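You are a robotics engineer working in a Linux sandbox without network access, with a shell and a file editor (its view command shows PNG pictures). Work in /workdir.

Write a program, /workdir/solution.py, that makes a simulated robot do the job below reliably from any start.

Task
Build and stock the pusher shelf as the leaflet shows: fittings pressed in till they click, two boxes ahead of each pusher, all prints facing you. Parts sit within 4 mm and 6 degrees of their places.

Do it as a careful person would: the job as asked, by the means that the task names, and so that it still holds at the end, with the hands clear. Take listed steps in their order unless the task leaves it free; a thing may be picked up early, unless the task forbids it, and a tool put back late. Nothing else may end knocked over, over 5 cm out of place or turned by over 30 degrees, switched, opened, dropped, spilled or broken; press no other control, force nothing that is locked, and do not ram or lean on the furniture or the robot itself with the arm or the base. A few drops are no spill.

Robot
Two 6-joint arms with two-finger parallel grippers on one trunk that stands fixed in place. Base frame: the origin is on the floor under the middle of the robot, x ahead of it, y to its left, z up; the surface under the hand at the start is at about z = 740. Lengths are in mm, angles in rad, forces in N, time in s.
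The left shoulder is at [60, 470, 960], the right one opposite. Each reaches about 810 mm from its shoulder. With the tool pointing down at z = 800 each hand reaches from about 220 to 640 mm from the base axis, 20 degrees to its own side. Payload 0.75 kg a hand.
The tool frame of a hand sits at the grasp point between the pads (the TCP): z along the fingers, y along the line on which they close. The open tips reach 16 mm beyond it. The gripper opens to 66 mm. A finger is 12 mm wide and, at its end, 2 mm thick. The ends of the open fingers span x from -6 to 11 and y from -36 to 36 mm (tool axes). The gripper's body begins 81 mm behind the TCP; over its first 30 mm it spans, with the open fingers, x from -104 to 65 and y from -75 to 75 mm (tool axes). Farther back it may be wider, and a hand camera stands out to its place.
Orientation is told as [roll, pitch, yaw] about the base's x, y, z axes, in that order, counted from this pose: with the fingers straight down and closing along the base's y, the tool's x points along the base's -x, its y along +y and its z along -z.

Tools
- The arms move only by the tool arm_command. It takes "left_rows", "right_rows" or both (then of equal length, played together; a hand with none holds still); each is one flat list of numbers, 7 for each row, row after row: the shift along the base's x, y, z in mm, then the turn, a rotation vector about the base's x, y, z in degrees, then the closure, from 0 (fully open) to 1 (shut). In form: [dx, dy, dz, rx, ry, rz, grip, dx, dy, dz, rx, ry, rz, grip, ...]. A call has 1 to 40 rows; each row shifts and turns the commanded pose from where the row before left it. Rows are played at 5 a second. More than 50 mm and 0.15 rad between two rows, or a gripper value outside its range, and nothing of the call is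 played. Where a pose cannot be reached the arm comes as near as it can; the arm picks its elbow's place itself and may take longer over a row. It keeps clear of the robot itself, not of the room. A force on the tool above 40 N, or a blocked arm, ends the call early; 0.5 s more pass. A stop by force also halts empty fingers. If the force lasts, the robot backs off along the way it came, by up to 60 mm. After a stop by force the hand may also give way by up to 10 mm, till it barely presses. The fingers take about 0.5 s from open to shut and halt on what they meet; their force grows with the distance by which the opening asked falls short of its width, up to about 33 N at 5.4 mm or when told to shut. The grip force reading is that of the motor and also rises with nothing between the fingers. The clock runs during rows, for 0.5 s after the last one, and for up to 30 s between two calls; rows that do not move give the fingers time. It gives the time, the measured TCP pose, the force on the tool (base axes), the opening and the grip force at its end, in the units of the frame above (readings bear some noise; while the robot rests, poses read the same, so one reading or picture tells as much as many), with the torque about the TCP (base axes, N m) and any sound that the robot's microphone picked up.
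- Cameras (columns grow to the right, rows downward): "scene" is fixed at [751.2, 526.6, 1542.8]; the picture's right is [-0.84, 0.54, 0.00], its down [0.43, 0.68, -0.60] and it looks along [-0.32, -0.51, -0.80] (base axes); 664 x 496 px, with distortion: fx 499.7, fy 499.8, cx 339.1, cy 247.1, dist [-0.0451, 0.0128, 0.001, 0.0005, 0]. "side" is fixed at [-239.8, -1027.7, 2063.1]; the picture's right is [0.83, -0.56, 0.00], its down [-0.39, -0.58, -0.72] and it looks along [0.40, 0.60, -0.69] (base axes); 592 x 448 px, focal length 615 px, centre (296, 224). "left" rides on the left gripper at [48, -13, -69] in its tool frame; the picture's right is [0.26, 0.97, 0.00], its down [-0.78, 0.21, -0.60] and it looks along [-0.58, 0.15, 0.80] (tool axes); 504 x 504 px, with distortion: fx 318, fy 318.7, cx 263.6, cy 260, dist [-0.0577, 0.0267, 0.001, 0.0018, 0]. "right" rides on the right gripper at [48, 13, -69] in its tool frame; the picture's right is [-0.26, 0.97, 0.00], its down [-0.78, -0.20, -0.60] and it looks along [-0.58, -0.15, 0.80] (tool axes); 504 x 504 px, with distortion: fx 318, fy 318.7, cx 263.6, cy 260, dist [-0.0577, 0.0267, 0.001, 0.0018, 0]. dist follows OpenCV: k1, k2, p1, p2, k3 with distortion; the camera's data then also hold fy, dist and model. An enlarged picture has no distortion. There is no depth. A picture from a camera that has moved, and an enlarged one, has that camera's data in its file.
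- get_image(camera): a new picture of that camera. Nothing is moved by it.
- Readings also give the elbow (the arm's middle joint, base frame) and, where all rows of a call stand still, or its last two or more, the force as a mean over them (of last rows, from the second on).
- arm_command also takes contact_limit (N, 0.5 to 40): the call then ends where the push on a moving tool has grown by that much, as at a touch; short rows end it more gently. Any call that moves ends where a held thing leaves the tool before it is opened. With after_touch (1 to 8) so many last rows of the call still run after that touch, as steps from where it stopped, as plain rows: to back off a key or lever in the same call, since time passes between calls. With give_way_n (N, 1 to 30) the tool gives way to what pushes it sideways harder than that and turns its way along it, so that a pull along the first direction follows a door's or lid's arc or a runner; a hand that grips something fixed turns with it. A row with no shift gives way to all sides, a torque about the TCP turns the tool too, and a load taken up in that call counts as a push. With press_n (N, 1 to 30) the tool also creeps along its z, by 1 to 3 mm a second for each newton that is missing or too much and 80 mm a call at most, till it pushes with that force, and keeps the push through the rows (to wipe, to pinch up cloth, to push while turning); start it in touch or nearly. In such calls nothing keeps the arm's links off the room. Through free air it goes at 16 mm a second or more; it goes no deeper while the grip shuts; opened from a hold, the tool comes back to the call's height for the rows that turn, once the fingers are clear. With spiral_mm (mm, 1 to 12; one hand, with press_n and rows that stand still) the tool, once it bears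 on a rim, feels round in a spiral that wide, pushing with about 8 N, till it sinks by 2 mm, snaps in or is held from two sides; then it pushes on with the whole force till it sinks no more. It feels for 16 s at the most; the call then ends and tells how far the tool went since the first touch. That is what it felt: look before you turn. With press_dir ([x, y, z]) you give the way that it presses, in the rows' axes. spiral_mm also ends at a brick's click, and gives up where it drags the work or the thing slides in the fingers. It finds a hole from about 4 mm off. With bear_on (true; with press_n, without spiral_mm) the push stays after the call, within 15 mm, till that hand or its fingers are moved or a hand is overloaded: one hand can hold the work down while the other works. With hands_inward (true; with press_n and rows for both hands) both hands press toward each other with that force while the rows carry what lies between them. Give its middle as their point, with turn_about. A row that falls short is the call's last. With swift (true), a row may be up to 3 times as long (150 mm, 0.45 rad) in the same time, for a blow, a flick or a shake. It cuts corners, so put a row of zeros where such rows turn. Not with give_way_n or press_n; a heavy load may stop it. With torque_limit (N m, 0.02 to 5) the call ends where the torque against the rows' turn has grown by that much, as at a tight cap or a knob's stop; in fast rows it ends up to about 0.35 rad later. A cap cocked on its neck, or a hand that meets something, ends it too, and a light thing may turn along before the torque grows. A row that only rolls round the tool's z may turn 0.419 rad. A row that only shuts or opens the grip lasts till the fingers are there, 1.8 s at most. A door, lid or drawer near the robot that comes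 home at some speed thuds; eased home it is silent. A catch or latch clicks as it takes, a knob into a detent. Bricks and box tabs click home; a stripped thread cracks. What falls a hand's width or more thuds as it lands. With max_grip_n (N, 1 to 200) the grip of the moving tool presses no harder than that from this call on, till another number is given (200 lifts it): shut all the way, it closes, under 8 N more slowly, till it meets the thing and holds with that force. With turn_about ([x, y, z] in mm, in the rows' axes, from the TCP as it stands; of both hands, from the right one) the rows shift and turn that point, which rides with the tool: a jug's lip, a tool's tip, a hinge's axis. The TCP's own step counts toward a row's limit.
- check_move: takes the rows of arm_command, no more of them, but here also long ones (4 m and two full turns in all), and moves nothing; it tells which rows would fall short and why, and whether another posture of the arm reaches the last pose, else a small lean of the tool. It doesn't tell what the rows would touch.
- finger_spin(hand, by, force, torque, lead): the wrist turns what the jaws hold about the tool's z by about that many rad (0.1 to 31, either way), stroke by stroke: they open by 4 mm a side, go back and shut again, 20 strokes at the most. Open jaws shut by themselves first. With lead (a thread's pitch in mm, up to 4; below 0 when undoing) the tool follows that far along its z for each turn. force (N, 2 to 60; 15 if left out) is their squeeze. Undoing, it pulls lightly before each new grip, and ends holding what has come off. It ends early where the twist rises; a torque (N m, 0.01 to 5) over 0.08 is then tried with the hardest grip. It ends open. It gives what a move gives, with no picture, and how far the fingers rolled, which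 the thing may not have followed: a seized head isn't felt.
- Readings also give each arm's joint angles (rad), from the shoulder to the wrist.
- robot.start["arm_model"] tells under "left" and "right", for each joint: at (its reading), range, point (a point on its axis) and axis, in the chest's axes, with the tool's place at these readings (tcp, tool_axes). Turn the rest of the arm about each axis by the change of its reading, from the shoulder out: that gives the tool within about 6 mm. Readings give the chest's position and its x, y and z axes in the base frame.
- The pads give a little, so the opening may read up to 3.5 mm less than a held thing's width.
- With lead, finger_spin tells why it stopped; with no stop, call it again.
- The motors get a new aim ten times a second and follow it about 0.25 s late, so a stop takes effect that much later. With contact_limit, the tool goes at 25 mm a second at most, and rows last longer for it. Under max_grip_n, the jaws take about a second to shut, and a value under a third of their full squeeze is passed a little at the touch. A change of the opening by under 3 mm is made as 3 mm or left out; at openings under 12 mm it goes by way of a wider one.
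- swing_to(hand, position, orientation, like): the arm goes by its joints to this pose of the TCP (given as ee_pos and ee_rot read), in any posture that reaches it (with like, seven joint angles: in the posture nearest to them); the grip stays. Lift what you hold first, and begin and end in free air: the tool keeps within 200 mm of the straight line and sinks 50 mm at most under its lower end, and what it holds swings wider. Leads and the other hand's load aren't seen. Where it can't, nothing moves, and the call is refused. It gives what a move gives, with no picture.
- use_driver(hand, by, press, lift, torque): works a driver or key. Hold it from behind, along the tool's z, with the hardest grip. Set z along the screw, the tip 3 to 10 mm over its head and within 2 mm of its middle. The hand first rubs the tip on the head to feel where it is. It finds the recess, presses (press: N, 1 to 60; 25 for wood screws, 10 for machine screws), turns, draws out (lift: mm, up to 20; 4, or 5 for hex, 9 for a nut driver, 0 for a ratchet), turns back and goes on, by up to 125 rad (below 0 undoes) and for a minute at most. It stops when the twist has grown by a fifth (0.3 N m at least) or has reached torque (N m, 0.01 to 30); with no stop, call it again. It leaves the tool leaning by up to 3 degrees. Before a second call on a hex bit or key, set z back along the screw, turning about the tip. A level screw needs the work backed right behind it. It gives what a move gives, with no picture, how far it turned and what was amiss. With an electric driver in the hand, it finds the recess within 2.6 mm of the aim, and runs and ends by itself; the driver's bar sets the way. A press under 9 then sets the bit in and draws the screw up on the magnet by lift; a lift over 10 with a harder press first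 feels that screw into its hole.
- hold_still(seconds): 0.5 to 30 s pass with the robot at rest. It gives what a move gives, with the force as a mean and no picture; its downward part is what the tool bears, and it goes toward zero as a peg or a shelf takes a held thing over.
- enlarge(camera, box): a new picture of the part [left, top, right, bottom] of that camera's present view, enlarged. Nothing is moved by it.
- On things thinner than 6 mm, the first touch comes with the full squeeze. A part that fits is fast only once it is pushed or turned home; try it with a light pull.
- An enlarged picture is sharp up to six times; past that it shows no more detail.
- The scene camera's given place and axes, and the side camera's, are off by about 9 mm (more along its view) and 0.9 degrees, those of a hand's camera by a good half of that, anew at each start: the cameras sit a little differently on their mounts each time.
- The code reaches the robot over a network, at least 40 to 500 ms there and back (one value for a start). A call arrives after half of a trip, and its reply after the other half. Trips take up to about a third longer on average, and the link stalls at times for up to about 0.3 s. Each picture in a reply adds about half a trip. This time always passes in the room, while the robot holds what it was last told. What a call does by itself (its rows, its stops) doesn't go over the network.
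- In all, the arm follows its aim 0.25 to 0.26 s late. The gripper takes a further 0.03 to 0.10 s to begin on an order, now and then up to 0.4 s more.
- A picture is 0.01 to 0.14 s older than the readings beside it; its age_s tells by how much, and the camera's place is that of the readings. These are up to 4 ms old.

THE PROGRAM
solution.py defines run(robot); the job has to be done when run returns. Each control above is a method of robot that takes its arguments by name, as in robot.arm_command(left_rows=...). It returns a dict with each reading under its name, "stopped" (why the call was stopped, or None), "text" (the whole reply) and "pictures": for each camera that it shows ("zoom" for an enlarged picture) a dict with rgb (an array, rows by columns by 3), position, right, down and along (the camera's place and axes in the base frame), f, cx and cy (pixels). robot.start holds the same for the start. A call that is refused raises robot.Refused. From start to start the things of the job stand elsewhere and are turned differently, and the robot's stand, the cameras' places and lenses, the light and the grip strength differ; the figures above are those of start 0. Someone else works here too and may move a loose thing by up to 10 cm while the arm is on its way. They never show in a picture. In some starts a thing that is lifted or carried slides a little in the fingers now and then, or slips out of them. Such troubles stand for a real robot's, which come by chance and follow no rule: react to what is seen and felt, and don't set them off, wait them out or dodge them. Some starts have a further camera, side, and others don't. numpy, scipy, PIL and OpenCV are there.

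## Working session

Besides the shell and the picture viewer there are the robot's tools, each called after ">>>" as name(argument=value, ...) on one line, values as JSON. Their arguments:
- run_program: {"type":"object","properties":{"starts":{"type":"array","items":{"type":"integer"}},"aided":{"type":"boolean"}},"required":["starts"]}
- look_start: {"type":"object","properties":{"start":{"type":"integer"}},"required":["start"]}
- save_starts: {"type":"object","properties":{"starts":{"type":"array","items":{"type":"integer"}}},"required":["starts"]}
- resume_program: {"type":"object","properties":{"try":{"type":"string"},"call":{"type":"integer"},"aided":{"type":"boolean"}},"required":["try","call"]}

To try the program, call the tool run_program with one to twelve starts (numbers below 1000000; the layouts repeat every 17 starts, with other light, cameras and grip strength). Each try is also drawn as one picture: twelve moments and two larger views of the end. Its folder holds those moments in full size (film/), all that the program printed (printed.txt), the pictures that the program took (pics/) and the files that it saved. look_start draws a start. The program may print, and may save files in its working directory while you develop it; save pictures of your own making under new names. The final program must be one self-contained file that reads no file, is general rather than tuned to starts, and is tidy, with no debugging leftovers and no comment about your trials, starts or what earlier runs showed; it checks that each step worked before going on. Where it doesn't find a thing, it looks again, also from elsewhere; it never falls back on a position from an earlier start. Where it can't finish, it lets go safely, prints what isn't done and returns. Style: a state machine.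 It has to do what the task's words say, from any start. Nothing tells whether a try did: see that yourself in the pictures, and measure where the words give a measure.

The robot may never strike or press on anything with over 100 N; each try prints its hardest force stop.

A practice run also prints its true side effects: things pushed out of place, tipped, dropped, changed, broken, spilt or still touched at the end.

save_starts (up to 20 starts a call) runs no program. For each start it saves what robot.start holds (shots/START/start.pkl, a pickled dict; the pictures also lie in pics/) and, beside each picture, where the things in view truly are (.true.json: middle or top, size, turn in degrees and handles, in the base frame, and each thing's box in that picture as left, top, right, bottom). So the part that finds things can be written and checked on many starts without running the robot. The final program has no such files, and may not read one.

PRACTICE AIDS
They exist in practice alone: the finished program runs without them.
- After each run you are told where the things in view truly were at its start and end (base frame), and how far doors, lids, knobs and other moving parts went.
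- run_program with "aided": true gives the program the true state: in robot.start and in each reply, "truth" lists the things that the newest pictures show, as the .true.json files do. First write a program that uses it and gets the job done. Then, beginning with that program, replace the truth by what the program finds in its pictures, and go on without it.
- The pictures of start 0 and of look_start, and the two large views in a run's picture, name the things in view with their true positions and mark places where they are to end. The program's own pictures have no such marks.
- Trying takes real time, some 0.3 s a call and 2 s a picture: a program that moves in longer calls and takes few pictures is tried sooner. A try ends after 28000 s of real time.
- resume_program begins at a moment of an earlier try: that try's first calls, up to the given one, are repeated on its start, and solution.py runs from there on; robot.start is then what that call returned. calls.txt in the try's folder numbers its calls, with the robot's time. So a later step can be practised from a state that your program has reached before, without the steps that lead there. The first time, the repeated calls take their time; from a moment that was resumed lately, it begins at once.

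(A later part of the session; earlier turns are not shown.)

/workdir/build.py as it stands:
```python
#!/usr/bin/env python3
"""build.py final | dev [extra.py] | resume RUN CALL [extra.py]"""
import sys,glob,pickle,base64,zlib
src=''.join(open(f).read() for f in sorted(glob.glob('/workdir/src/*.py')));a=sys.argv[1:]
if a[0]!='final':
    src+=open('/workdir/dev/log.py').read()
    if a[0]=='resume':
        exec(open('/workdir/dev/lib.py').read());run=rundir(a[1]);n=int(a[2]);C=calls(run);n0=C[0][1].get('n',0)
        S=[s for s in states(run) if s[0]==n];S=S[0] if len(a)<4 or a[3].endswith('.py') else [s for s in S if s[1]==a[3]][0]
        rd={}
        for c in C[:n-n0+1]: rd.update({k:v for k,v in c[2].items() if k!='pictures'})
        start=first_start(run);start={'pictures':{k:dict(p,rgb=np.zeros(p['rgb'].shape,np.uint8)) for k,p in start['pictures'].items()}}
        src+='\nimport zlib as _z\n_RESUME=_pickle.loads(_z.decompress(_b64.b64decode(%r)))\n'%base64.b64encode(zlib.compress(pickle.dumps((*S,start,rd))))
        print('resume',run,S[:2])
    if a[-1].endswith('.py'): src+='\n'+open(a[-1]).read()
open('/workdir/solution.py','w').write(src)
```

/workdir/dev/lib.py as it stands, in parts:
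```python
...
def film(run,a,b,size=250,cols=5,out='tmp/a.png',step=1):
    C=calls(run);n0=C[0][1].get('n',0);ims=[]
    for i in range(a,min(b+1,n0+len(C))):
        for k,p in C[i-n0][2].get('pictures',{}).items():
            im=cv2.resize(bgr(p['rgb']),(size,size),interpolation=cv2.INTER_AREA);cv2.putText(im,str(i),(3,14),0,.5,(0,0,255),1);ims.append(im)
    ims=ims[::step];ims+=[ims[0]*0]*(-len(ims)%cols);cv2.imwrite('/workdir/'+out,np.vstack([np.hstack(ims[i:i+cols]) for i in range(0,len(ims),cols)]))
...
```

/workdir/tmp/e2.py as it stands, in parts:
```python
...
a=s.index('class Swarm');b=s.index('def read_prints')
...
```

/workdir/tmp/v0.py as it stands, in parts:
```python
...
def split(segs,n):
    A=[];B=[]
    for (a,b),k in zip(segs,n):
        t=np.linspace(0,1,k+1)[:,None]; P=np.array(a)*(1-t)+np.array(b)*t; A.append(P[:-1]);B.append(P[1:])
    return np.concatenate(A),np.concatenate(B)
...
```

View /workdir/runs/058_start134/film.png

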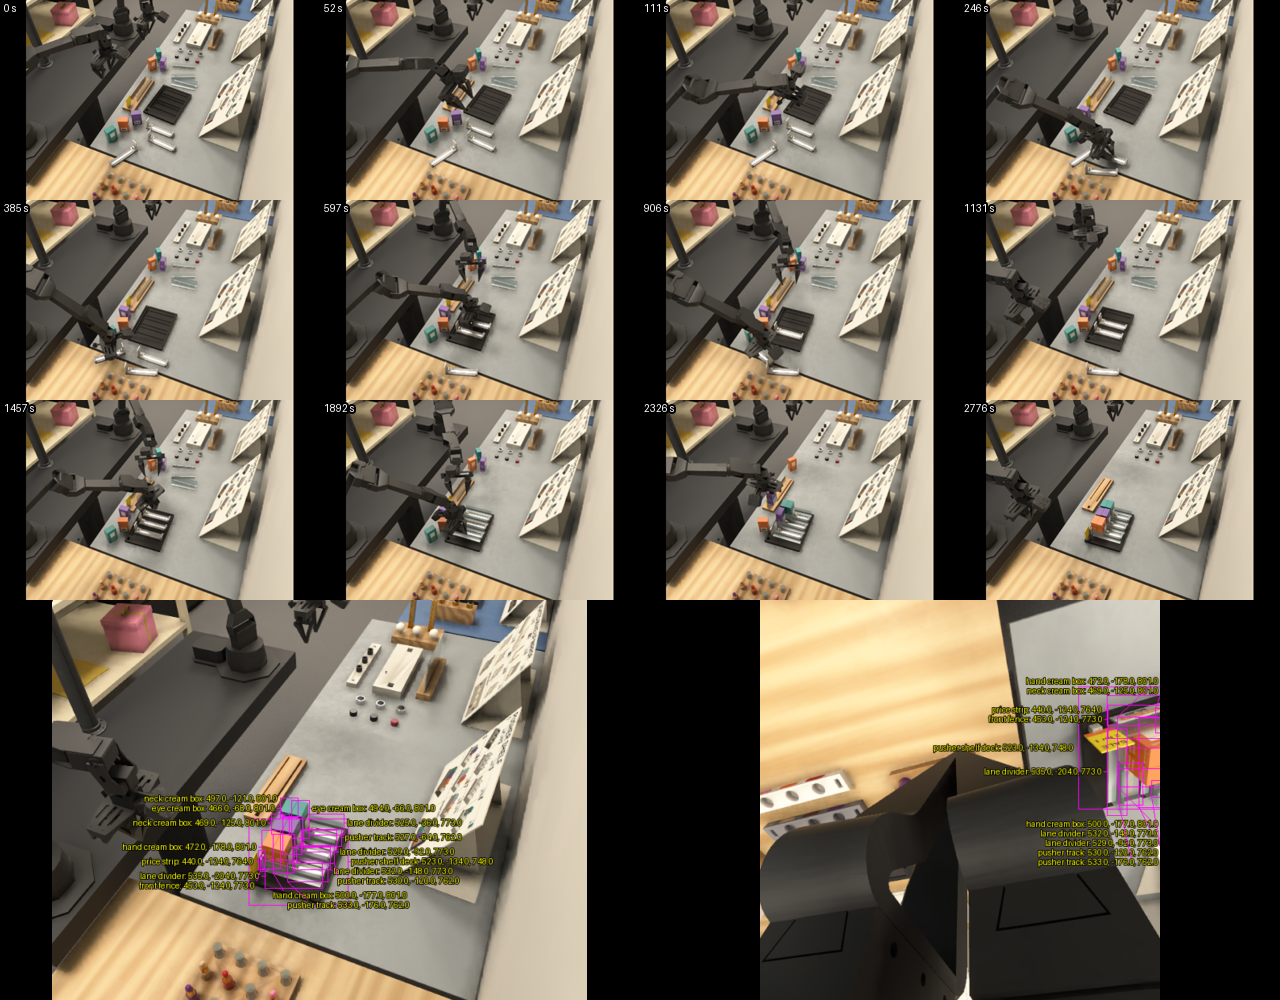

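View /workdir/tmp/a.png

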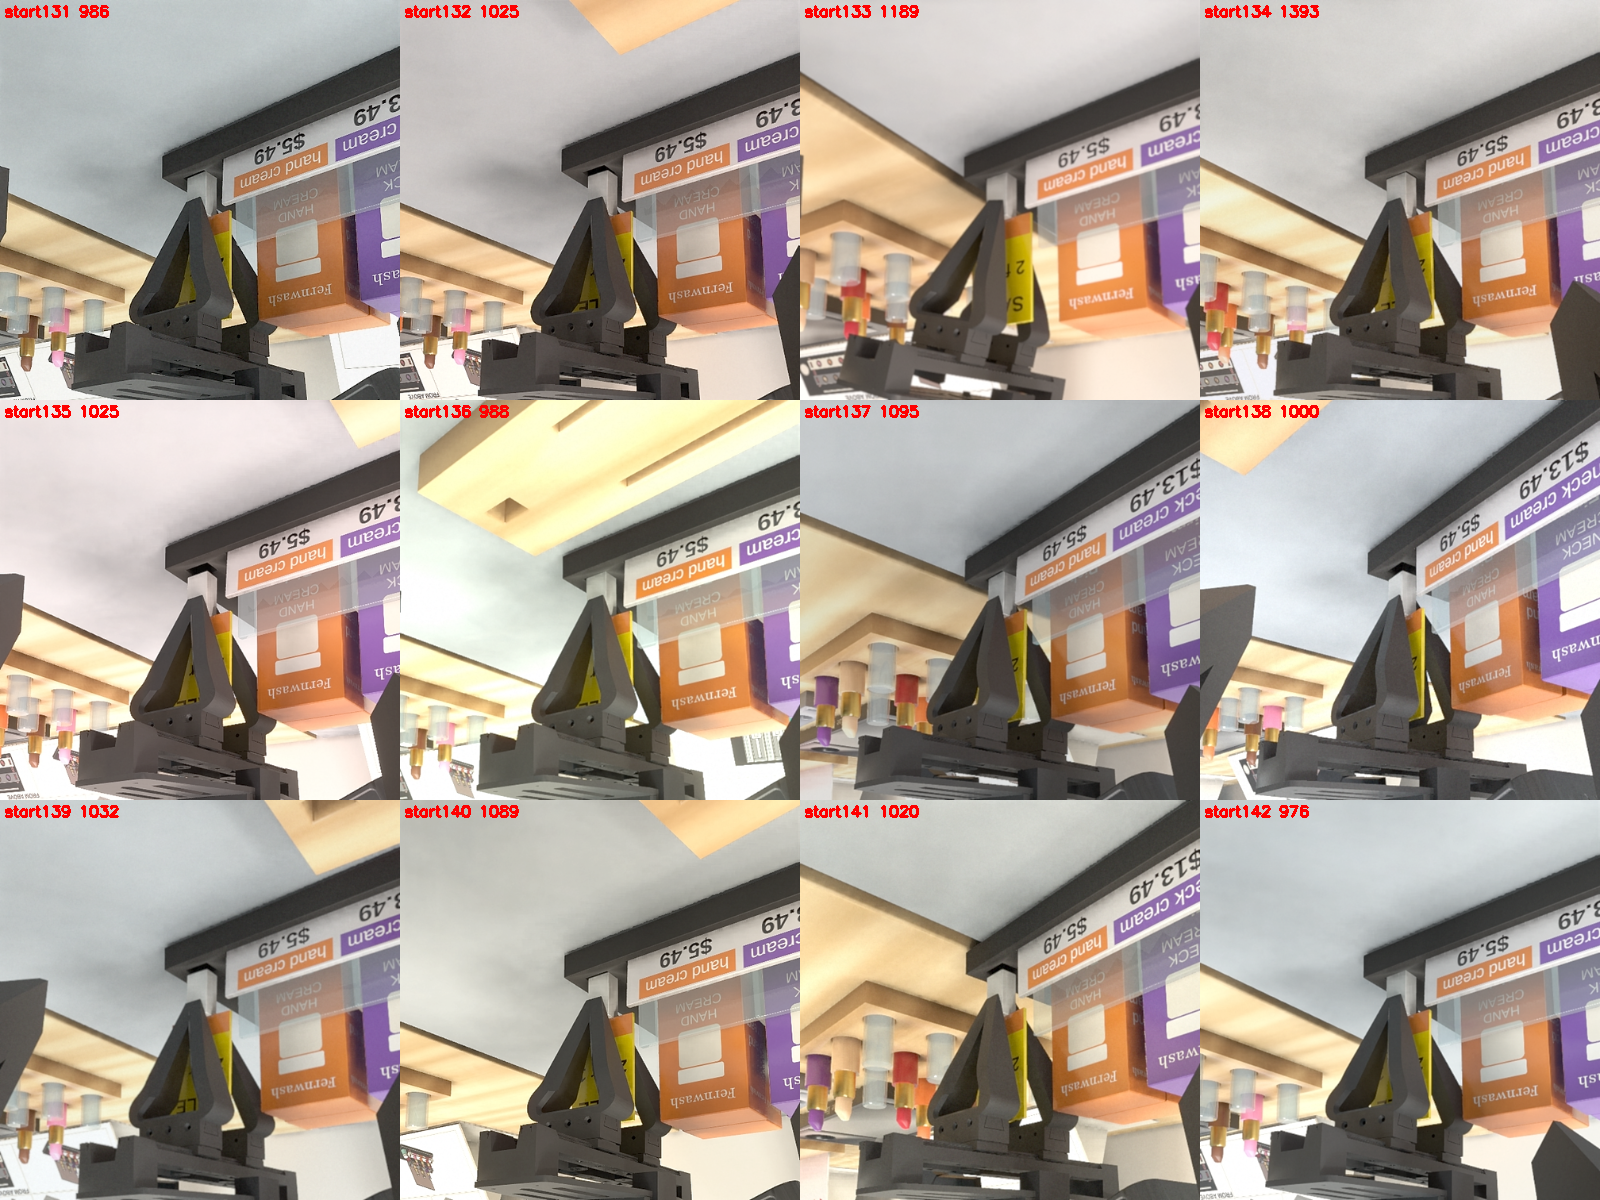

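```bash
cd /workdir && ls runs/058_start134/pics | wc -l; ls runs/058_start134/pics | tr '\n' ' ' | head -c 5000; ls runs/058_start134/film
```

```text
750
000_left.json 000_left.png 000_right.json 000_right.png 000_scene.json 000_scene.png 000_side.json 000_side.png 009_left.json 009_left.png 011_left.json 011_left.png 015_right.json 015_right.png 017_right.json 017_right.png 021_left.json 021_left.png 023_left.json 023_left.png 026_left.json 026_left.png 028_left.json 028_left.png 031_left.json 031_left.png 033_left.json 033_left.png 036_left.json 036_left.png 041_right.json 041_right.png 044_right.json 044_right.png 046_right.json 046_right.png 049_right.json 049_right.png 051_right.json 051_right.png 054_right.json 054_right.png 057_right.json 057_right.png 061_left.json 061_left.png 063_left.json 063_left.png 066_left.json 066_left.png 068_left.json 068_left.png 072_right.json 072_right.png 075_right.json 075_right.png 077_right.json 077_right.png 080_right.json 080_right.png 085_right.json 085_right.png 088_right.json 088_right.png 1000_right.json 1000_right.png 1003_right.json 1003_right.png 1012_right.json 1012_right.png 1013_zoom.json 1013_zoom.png 1015_right.json 1015_right.png 1016_zoom.json 1016_zoom.png 1021_right.json 1021_right.png 1022_zoom.json 1022_zoom.png 1030_zoom.json 1030_zoom.png 1031_zoom.json 1031_zoom.png 1034_left.json 1034_left.png 1037_left.json 1037_left.png 1050_left.json 1050_left.png 1054_right.json 1054_right.png 1057_right.json 1057_right.png 1065_right.json 1065_right.png 1066_zoom.json 1066_zoom.png 1068_right.json 1068_right.png 1069_zoom.json 1069_zoom.png 106_right.json 106_right.png 1076_right.json 1076_right.png 1077_zoom.json 1077_zoom.png 1092_zoom.json 1092_zoom.png 1093_zoom.json 1093_zoom.png 1096_right.json 1096_right.png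 1099_right.json 1099_right.png 1108_right.json 1108_right.png 1109_zoom.json 1109_zoom.png 110_right.json 110_right.png 1111_right.json 1111_right.png 1112_zoom.json 1112_zoom.png 1116_right.json 1116_right.png 1117_zoom.json 1117_zoom.png 1125_zoom.json 1125_zoom.png 1126_zoom.json 1126_zoom.png 1129_left.json 1129_left.png 1132_left.json 1132_left.png 1144_left.json 1144_left.png 1148_right.json 1148_right.png 114_right.json 114_right.png 1151_right.json 1151_right.png 1162_right.json 1162_right.png 1163_zoom.json 1163_zoom.png 1166_right.json 1166_right.png 1167_zoom.json 1167_zoom.png 1171_right.json 1171_right.png 1172_zoom.json 1172_zoom.png 1186_zoom.json 1186_zoom.png 1187_zoom.json 1187_zoom.png 1199_zoom.json 1199_zoom.png 1200_zoom.json 1200_zoom.png 1203_right.json 1203_right.png 1206_right.json 1206_right.png 1214_right.json 1214_right.png 1215_zoom.json 1215_zoom.png 1217_right.json 1217_right.png 1218_zoom.json 1218_zoom.png 1223_right.json 1223_right.png 1224_zoom.json 1224_zoom.png 1233_zoom.json 1233_zoom.png 1234_zoom.json 1234_zoom.png 1237_left.json 1237_left.png 1240_left.json 1240_left.png 1253_left.json 1253_left.png 1257_right.json 1257_right.png 125_right.json 125_right.png 1260_right.json 1260_right.png 1270_right.json 1270_right.png 1271_zoom.json 1271_zoom.png 1275_right.json 1275_right.png 1276_zoom.json 1276_zoom.png 1281_right.json 1281_right.png 1282_zoom.json 1282_zoom.png 1298_zoom.json 1298_zoom.png 1299_zoom.json 1299_zoom.png 129_right.json 129_right.png 1304_right.json 1304_right.png 1307_right.json 1307_right.png 1316_right.json 1316_right.png 1317_zoom.json 1317_zoom.png 131_right.json 131_right.png 1320_right.json 1320_right.png 1321_zoom.json 1321_zoom.png 1325_right.json 1325_right.png 1326_zoom.json 1326_zoom.png 1331_right.json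 1331_right.png 1332_zoom.json 1332_zoom.png 1340_zoom.json 1340_zoom.png 1341_zoom.json 1341_zoom.png 1355_zoom.json 1355_zoom.png 1356_zoom.json 1356_zoom.png 1360_right.json 1360_right.png 1363_right.json 1363_right.png 1372_right.json 1372_right.png 1373_zoom.json 1373_zoom.png 1376_right.json 1376_right.png 1377_zoom.json 1377_zoom.png 1381_right.json 1381_right.png 1382_zoom.json 1382_zoom.png 1385_right.json 1385_right.png 1386_zoom.json 1386_zoom.png 1392_right.json 1392_right.png 1393_zoom.json 1393_zoom.png 143_right.json 143_right.png 147_right.json 147_right.png 149_right.json 149_right.png 162_right.json 162_right.png 165_left.json 165_left.png 168_left.json 168_left.png 176_left.json 176_left.png 178_left.json 178_left.png 181_left.json 181_left.png 185_left.json 185_left.png 190_right.json 190_right.png 192_right.json 192_right.png 204_right.json 204_right.png 206_right.json 206_right.png 208_right.json 208_right.png 210_right.json 210_right.png 212_right.json 212_right.png 214_right.json 214_right.png 216_right.json 216_right.png 221_right.json 221_right.png 224_right.json 224_right.png 226_right.json 226_right.png 238_right.json 238_right.png 239_zoom.json 239_zoom.png 244_right.json 244_right.png 245_zoom.json 245_zoom.png 248_right.json 248_right.png 249_zoom.json 249_zoom.png 266_right.json 266_right.png 268_right.json 268_right.png 277_right.json 277_right.png 278_zoom.json 278_zoom.png 281_right.json 281_right.png 282_zoom.json 282_zoom.png 286_right.json 286_right.png 287_zoom.json 287_zoom.png 290_right00_0s.png
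01_52s.png
02_111s.png
03_246s.png
04_385s.png
05_597s.png
06_906s.png
07_1131s.png
08_1457s.png
09_1892s.png
10_2326s.png
11_2776s.png
```

```bash
cd /workdir && cp solution.py tmp/solution_058.py && python3 - <<'EOF'
import glob,cv2,numpy as np,os,json
ims=[]
for d in sorted(glob.glob('runs/058*')):
    f=sorted(glob.glob(d+'/film/11_*'))[0];im=cv2.imread(f)
    h=cv2.cvtColor(im,cv2.COLOR_BGR2HSV);m=((h[...,0]>115)&(h[...,0]<145)&(h[...,1]>90)).astype(np.uint8)
    n,l,s,c=cv2.connectedComponentsWithStats(m);k=1+s[1:,4].argmax();x,y=c[k]
    im=cv2.resize(cv2.getRectSubPix(im,(130,130),(float(x),float(y)+12)),(390,390),interpolation=cv2.INTER_CUBIC)
    cv2.putText(im,d[-3:],(4,16),0,.5,(0,0,255),2);ims.append(im)
cv2.imwrite('tmp/a.png',np.vstack([np.hstack(ims[i:i+4]) for i in range(0,12,4)]))
fs=sorted(glob.glob('runs/058_start134/pics/*.png'),key=lambda f:int(os.path.basename(f).split('_')[0]))
print([os.path.basename(f)[:-4] for f in fs if 260<int(os.path.basename(f).split('_')[0])<720])
EOF
```

```text
['266_right', '268_right', '277_right', '278_zoom', '281_right', '282_zoom', '286_right', '287_zoom', '290_right', '291_zoom', '300_right', '301_zoom', '304_right', '305_zoom', '309_right', '310_zoom', '315_right', '316_zoom', '322_right', '324_zoom', '328_right', '329_zoom', '332_right', '333_zoom', '343_right', '344_zoom', '350_right', '351_zoom', '355_right', '356_zoom', '360_left', '362_left', '364_left', '369_right', '370_zoom', '374_right', '375_zoom', '380_right', '381_zoom', '388_right', '389_zoom', '394_right', '395_zoom', '402_right', '403_zoom', '407_right', '408_zoom', '412_right', '413_zoom', '417_right', '418_zoom', '424_right', '425_zoom', '430_right', '431_zoom', '435_right', '436_zoom', '445_right', '446_zoom', '449_right', '450_zoom', '454_right',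 '455_zoom', '471_right', '474_right', '476_right', '485_right', '486_zoom', '488_right', '489_zoom', '494_right', '495_zoom', '512_left', '514_left', '516_left', '518_left', '520_left', '522_left', '524_left', '528_right', '530_right', '533_right', '535_right', '537_right', '539_right', '541_right', '544_left', '546_left', '548_left', '551_left', '553_left', '555_left', '557_left', '560_right', '562_right', '564_right', '566_right', '568_right', '570_right', '572_right', '576_left', '578_left', '580_left', '582_left', '584_left', '586_left', '588_left', '591_right', '593_right', '595_right', '597_right', '599_right', '601_right', '603_right', '607_left', '609_left', '611_left', '613_left', '615_left', '617_left', '619_left', '622_right', '624_right', '626_right', '628_right', '630_right', '632_right', '634_right', '638_left', '640_left', '642_left', '644_left', '646_left', '648_left', '650_left', '653_right', '655_right', '657_right', '659_right', '661_right', '663_right', '665_right', '670_right', '672_right', '681_right', '682_zoom', '686_right', '687_zoom', '691_right', '692_zoom', '710_left', '712_left']
```

View /workdir/tmp/a.png

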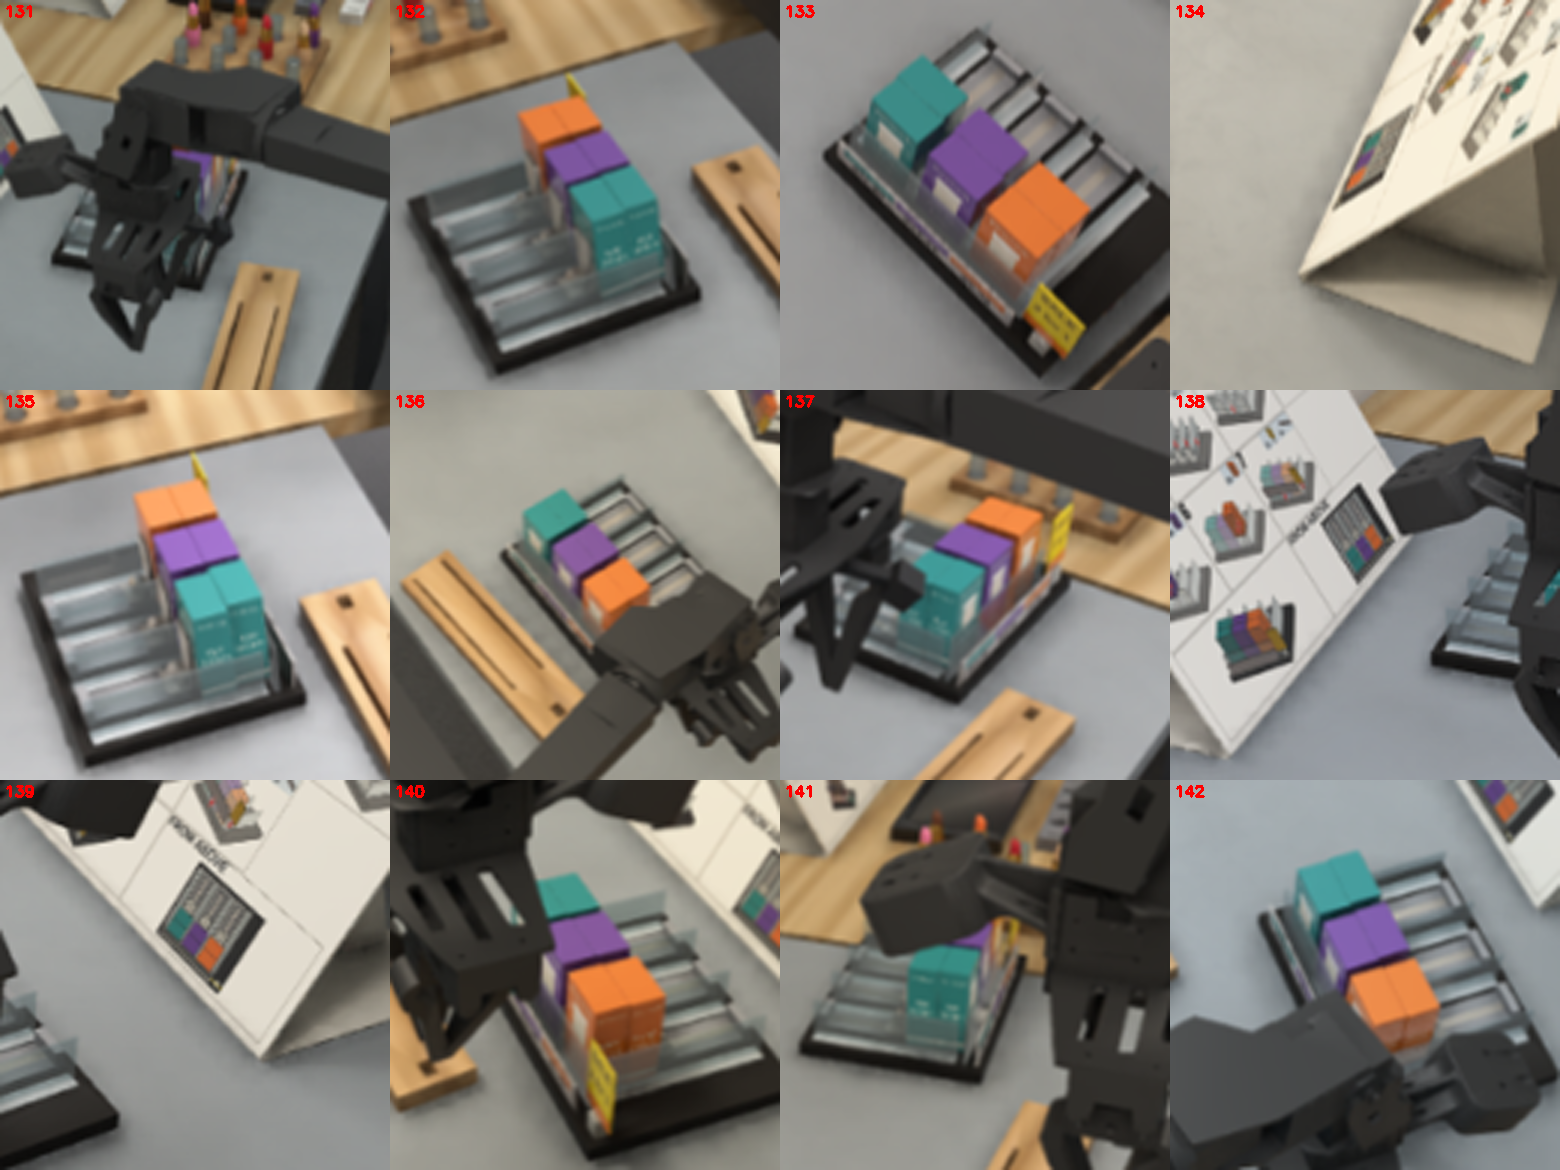

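```bash
cd /workdir && python3 - <<'EOF'
import glob,cv2,numpy as np,os,json
ims=[]
for s in (131,136,138,139,142):
    im=cv2.imread(f'runs/058_start{s}/film.png')[600:]
    a=im[:,640:];ims.append(cv2.putText(a[:,100:540].copy(),str(s),(4,16),0,.5,(0,0,255),2))
ims.append(ims[0]*0)
cv2.imwrite('tmp/a.png',np.vstack([np.hstack(ims[i:i+3]) for i in (0,3)]))
def m(names,out,size=380,cols=4):
    ims=[]
    for n in names:
        im=cv2.imread(f'runs/058_start134/pics/{n}.png');im=(255*(im/255.)**.75).astype(np.uint8);im=cv2.resize(im,(size,size));cv2.putText(im,n,(4,16),0,.5,(0,0,255),2);ims.append(im)
    cv2.imwrite(out,np.vstack([np.hstack(ims[i:i+cols]) for i in range(0,len(ims),cols)]))
m(['268_right','277_right','278_zoom','287_zoom','291_zoom','300_right','301_zoom','316_zoom','344_zoom','395_zoom','436_zoom','454_right'],'tmp/b.png')
EOF
```

```text
(no output)
```

View /workdir/tmp/a.png

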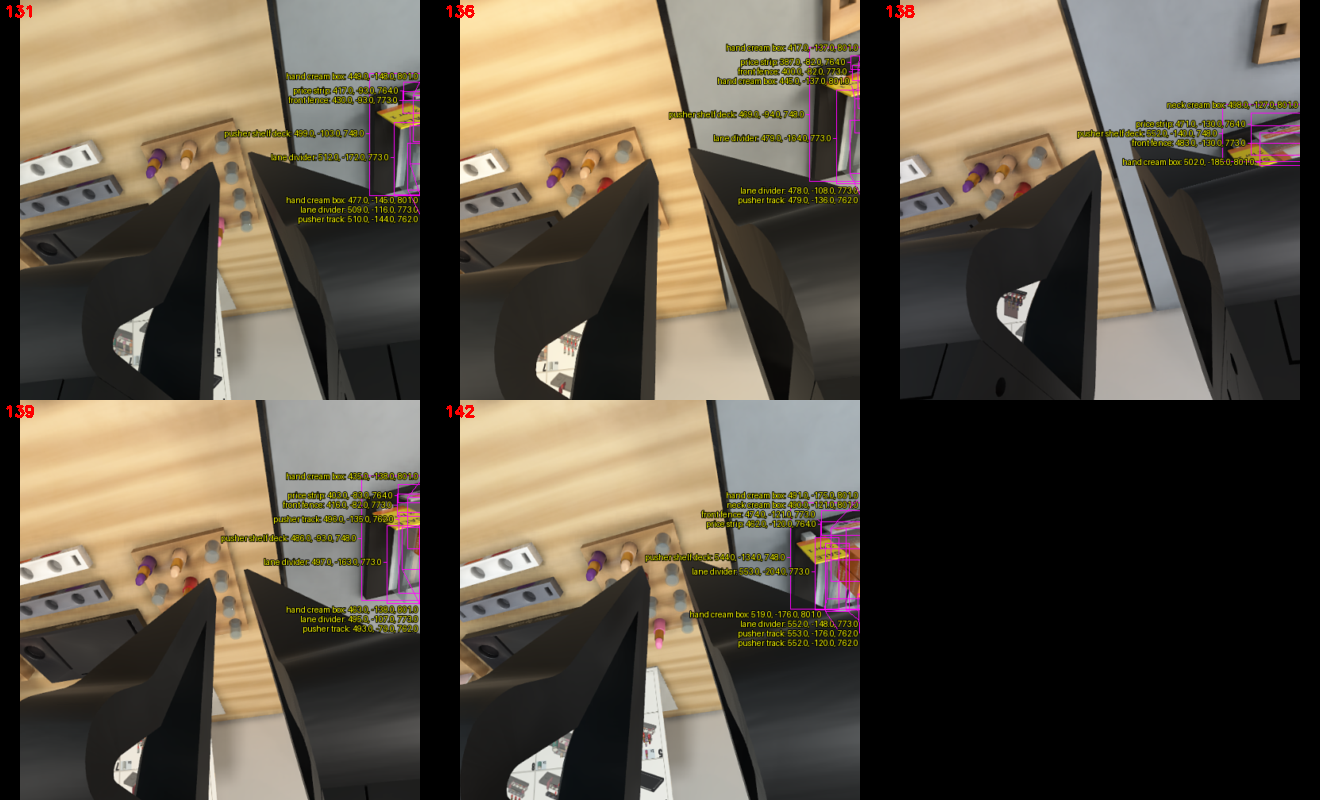

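View /workdir/tmp/b.png

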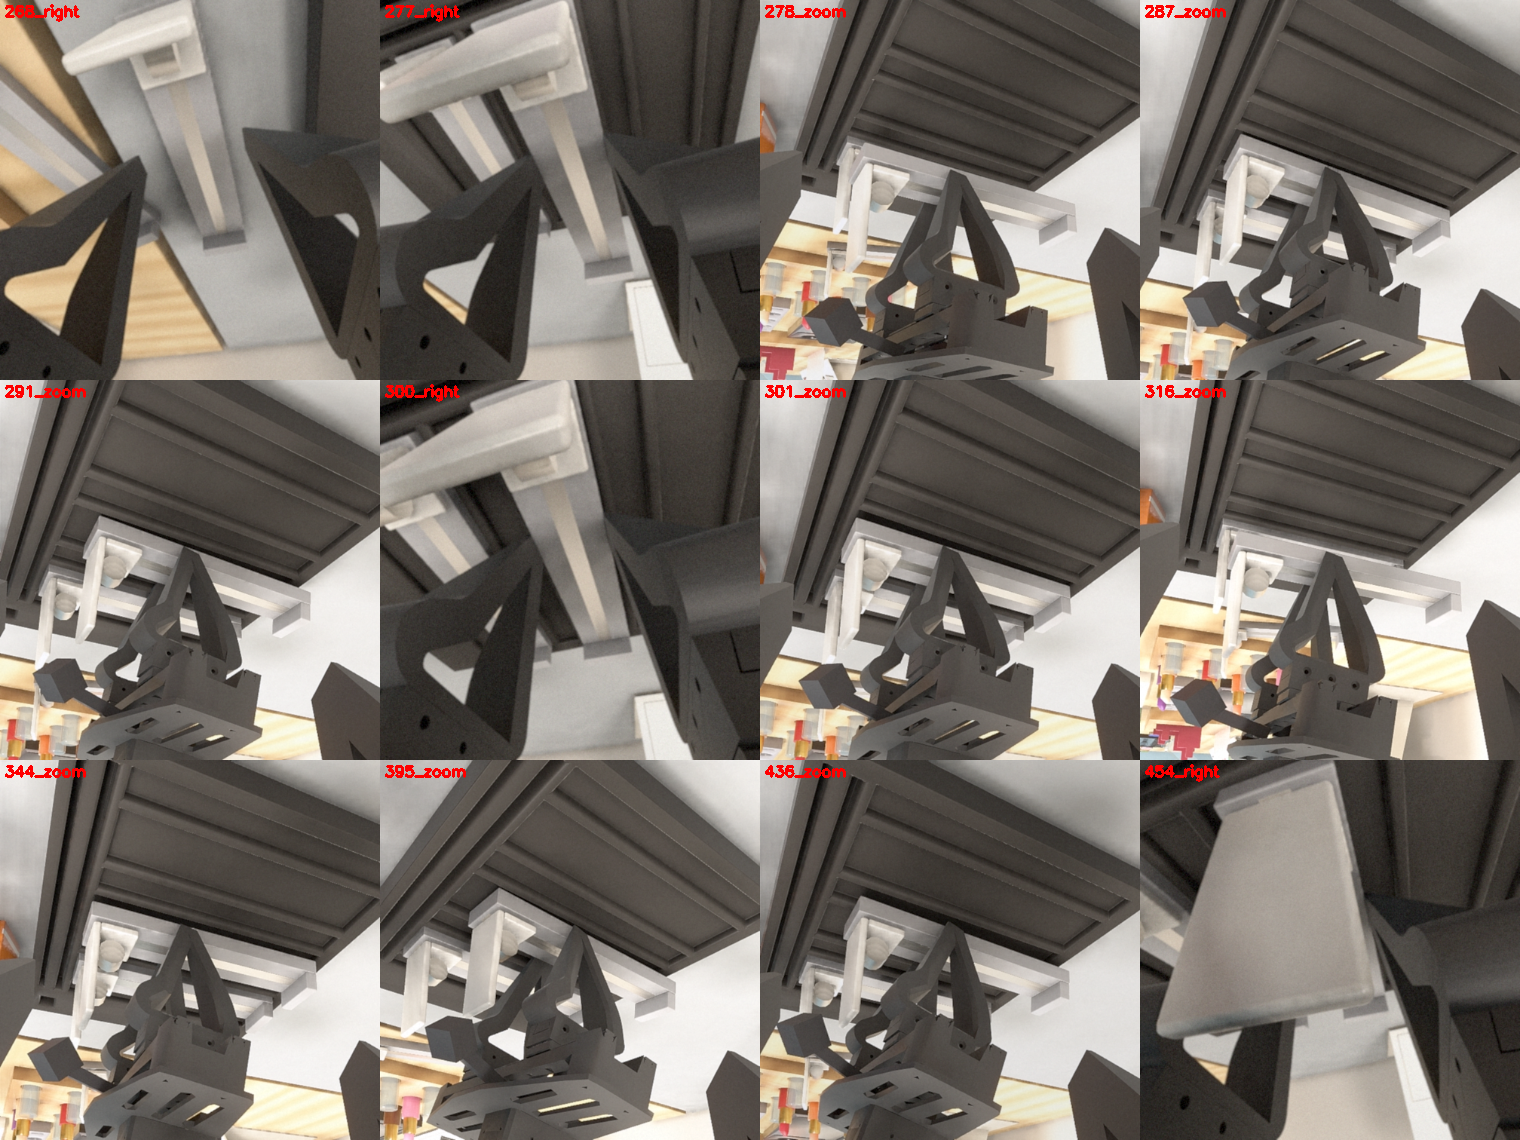

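```bash
cd /workdir && cat > tmp/t_tracks.py <<'EOF'
def _STOP(job):
    inner=job.step_done
    def step_done():
        r=inner()
        return job.park if not any(s.kind=='track' for s in job.todo) else r
    job.step_done=step_done
EOF
./build.py dev tmp/t_tracks.py
```

```text
(no output)
```

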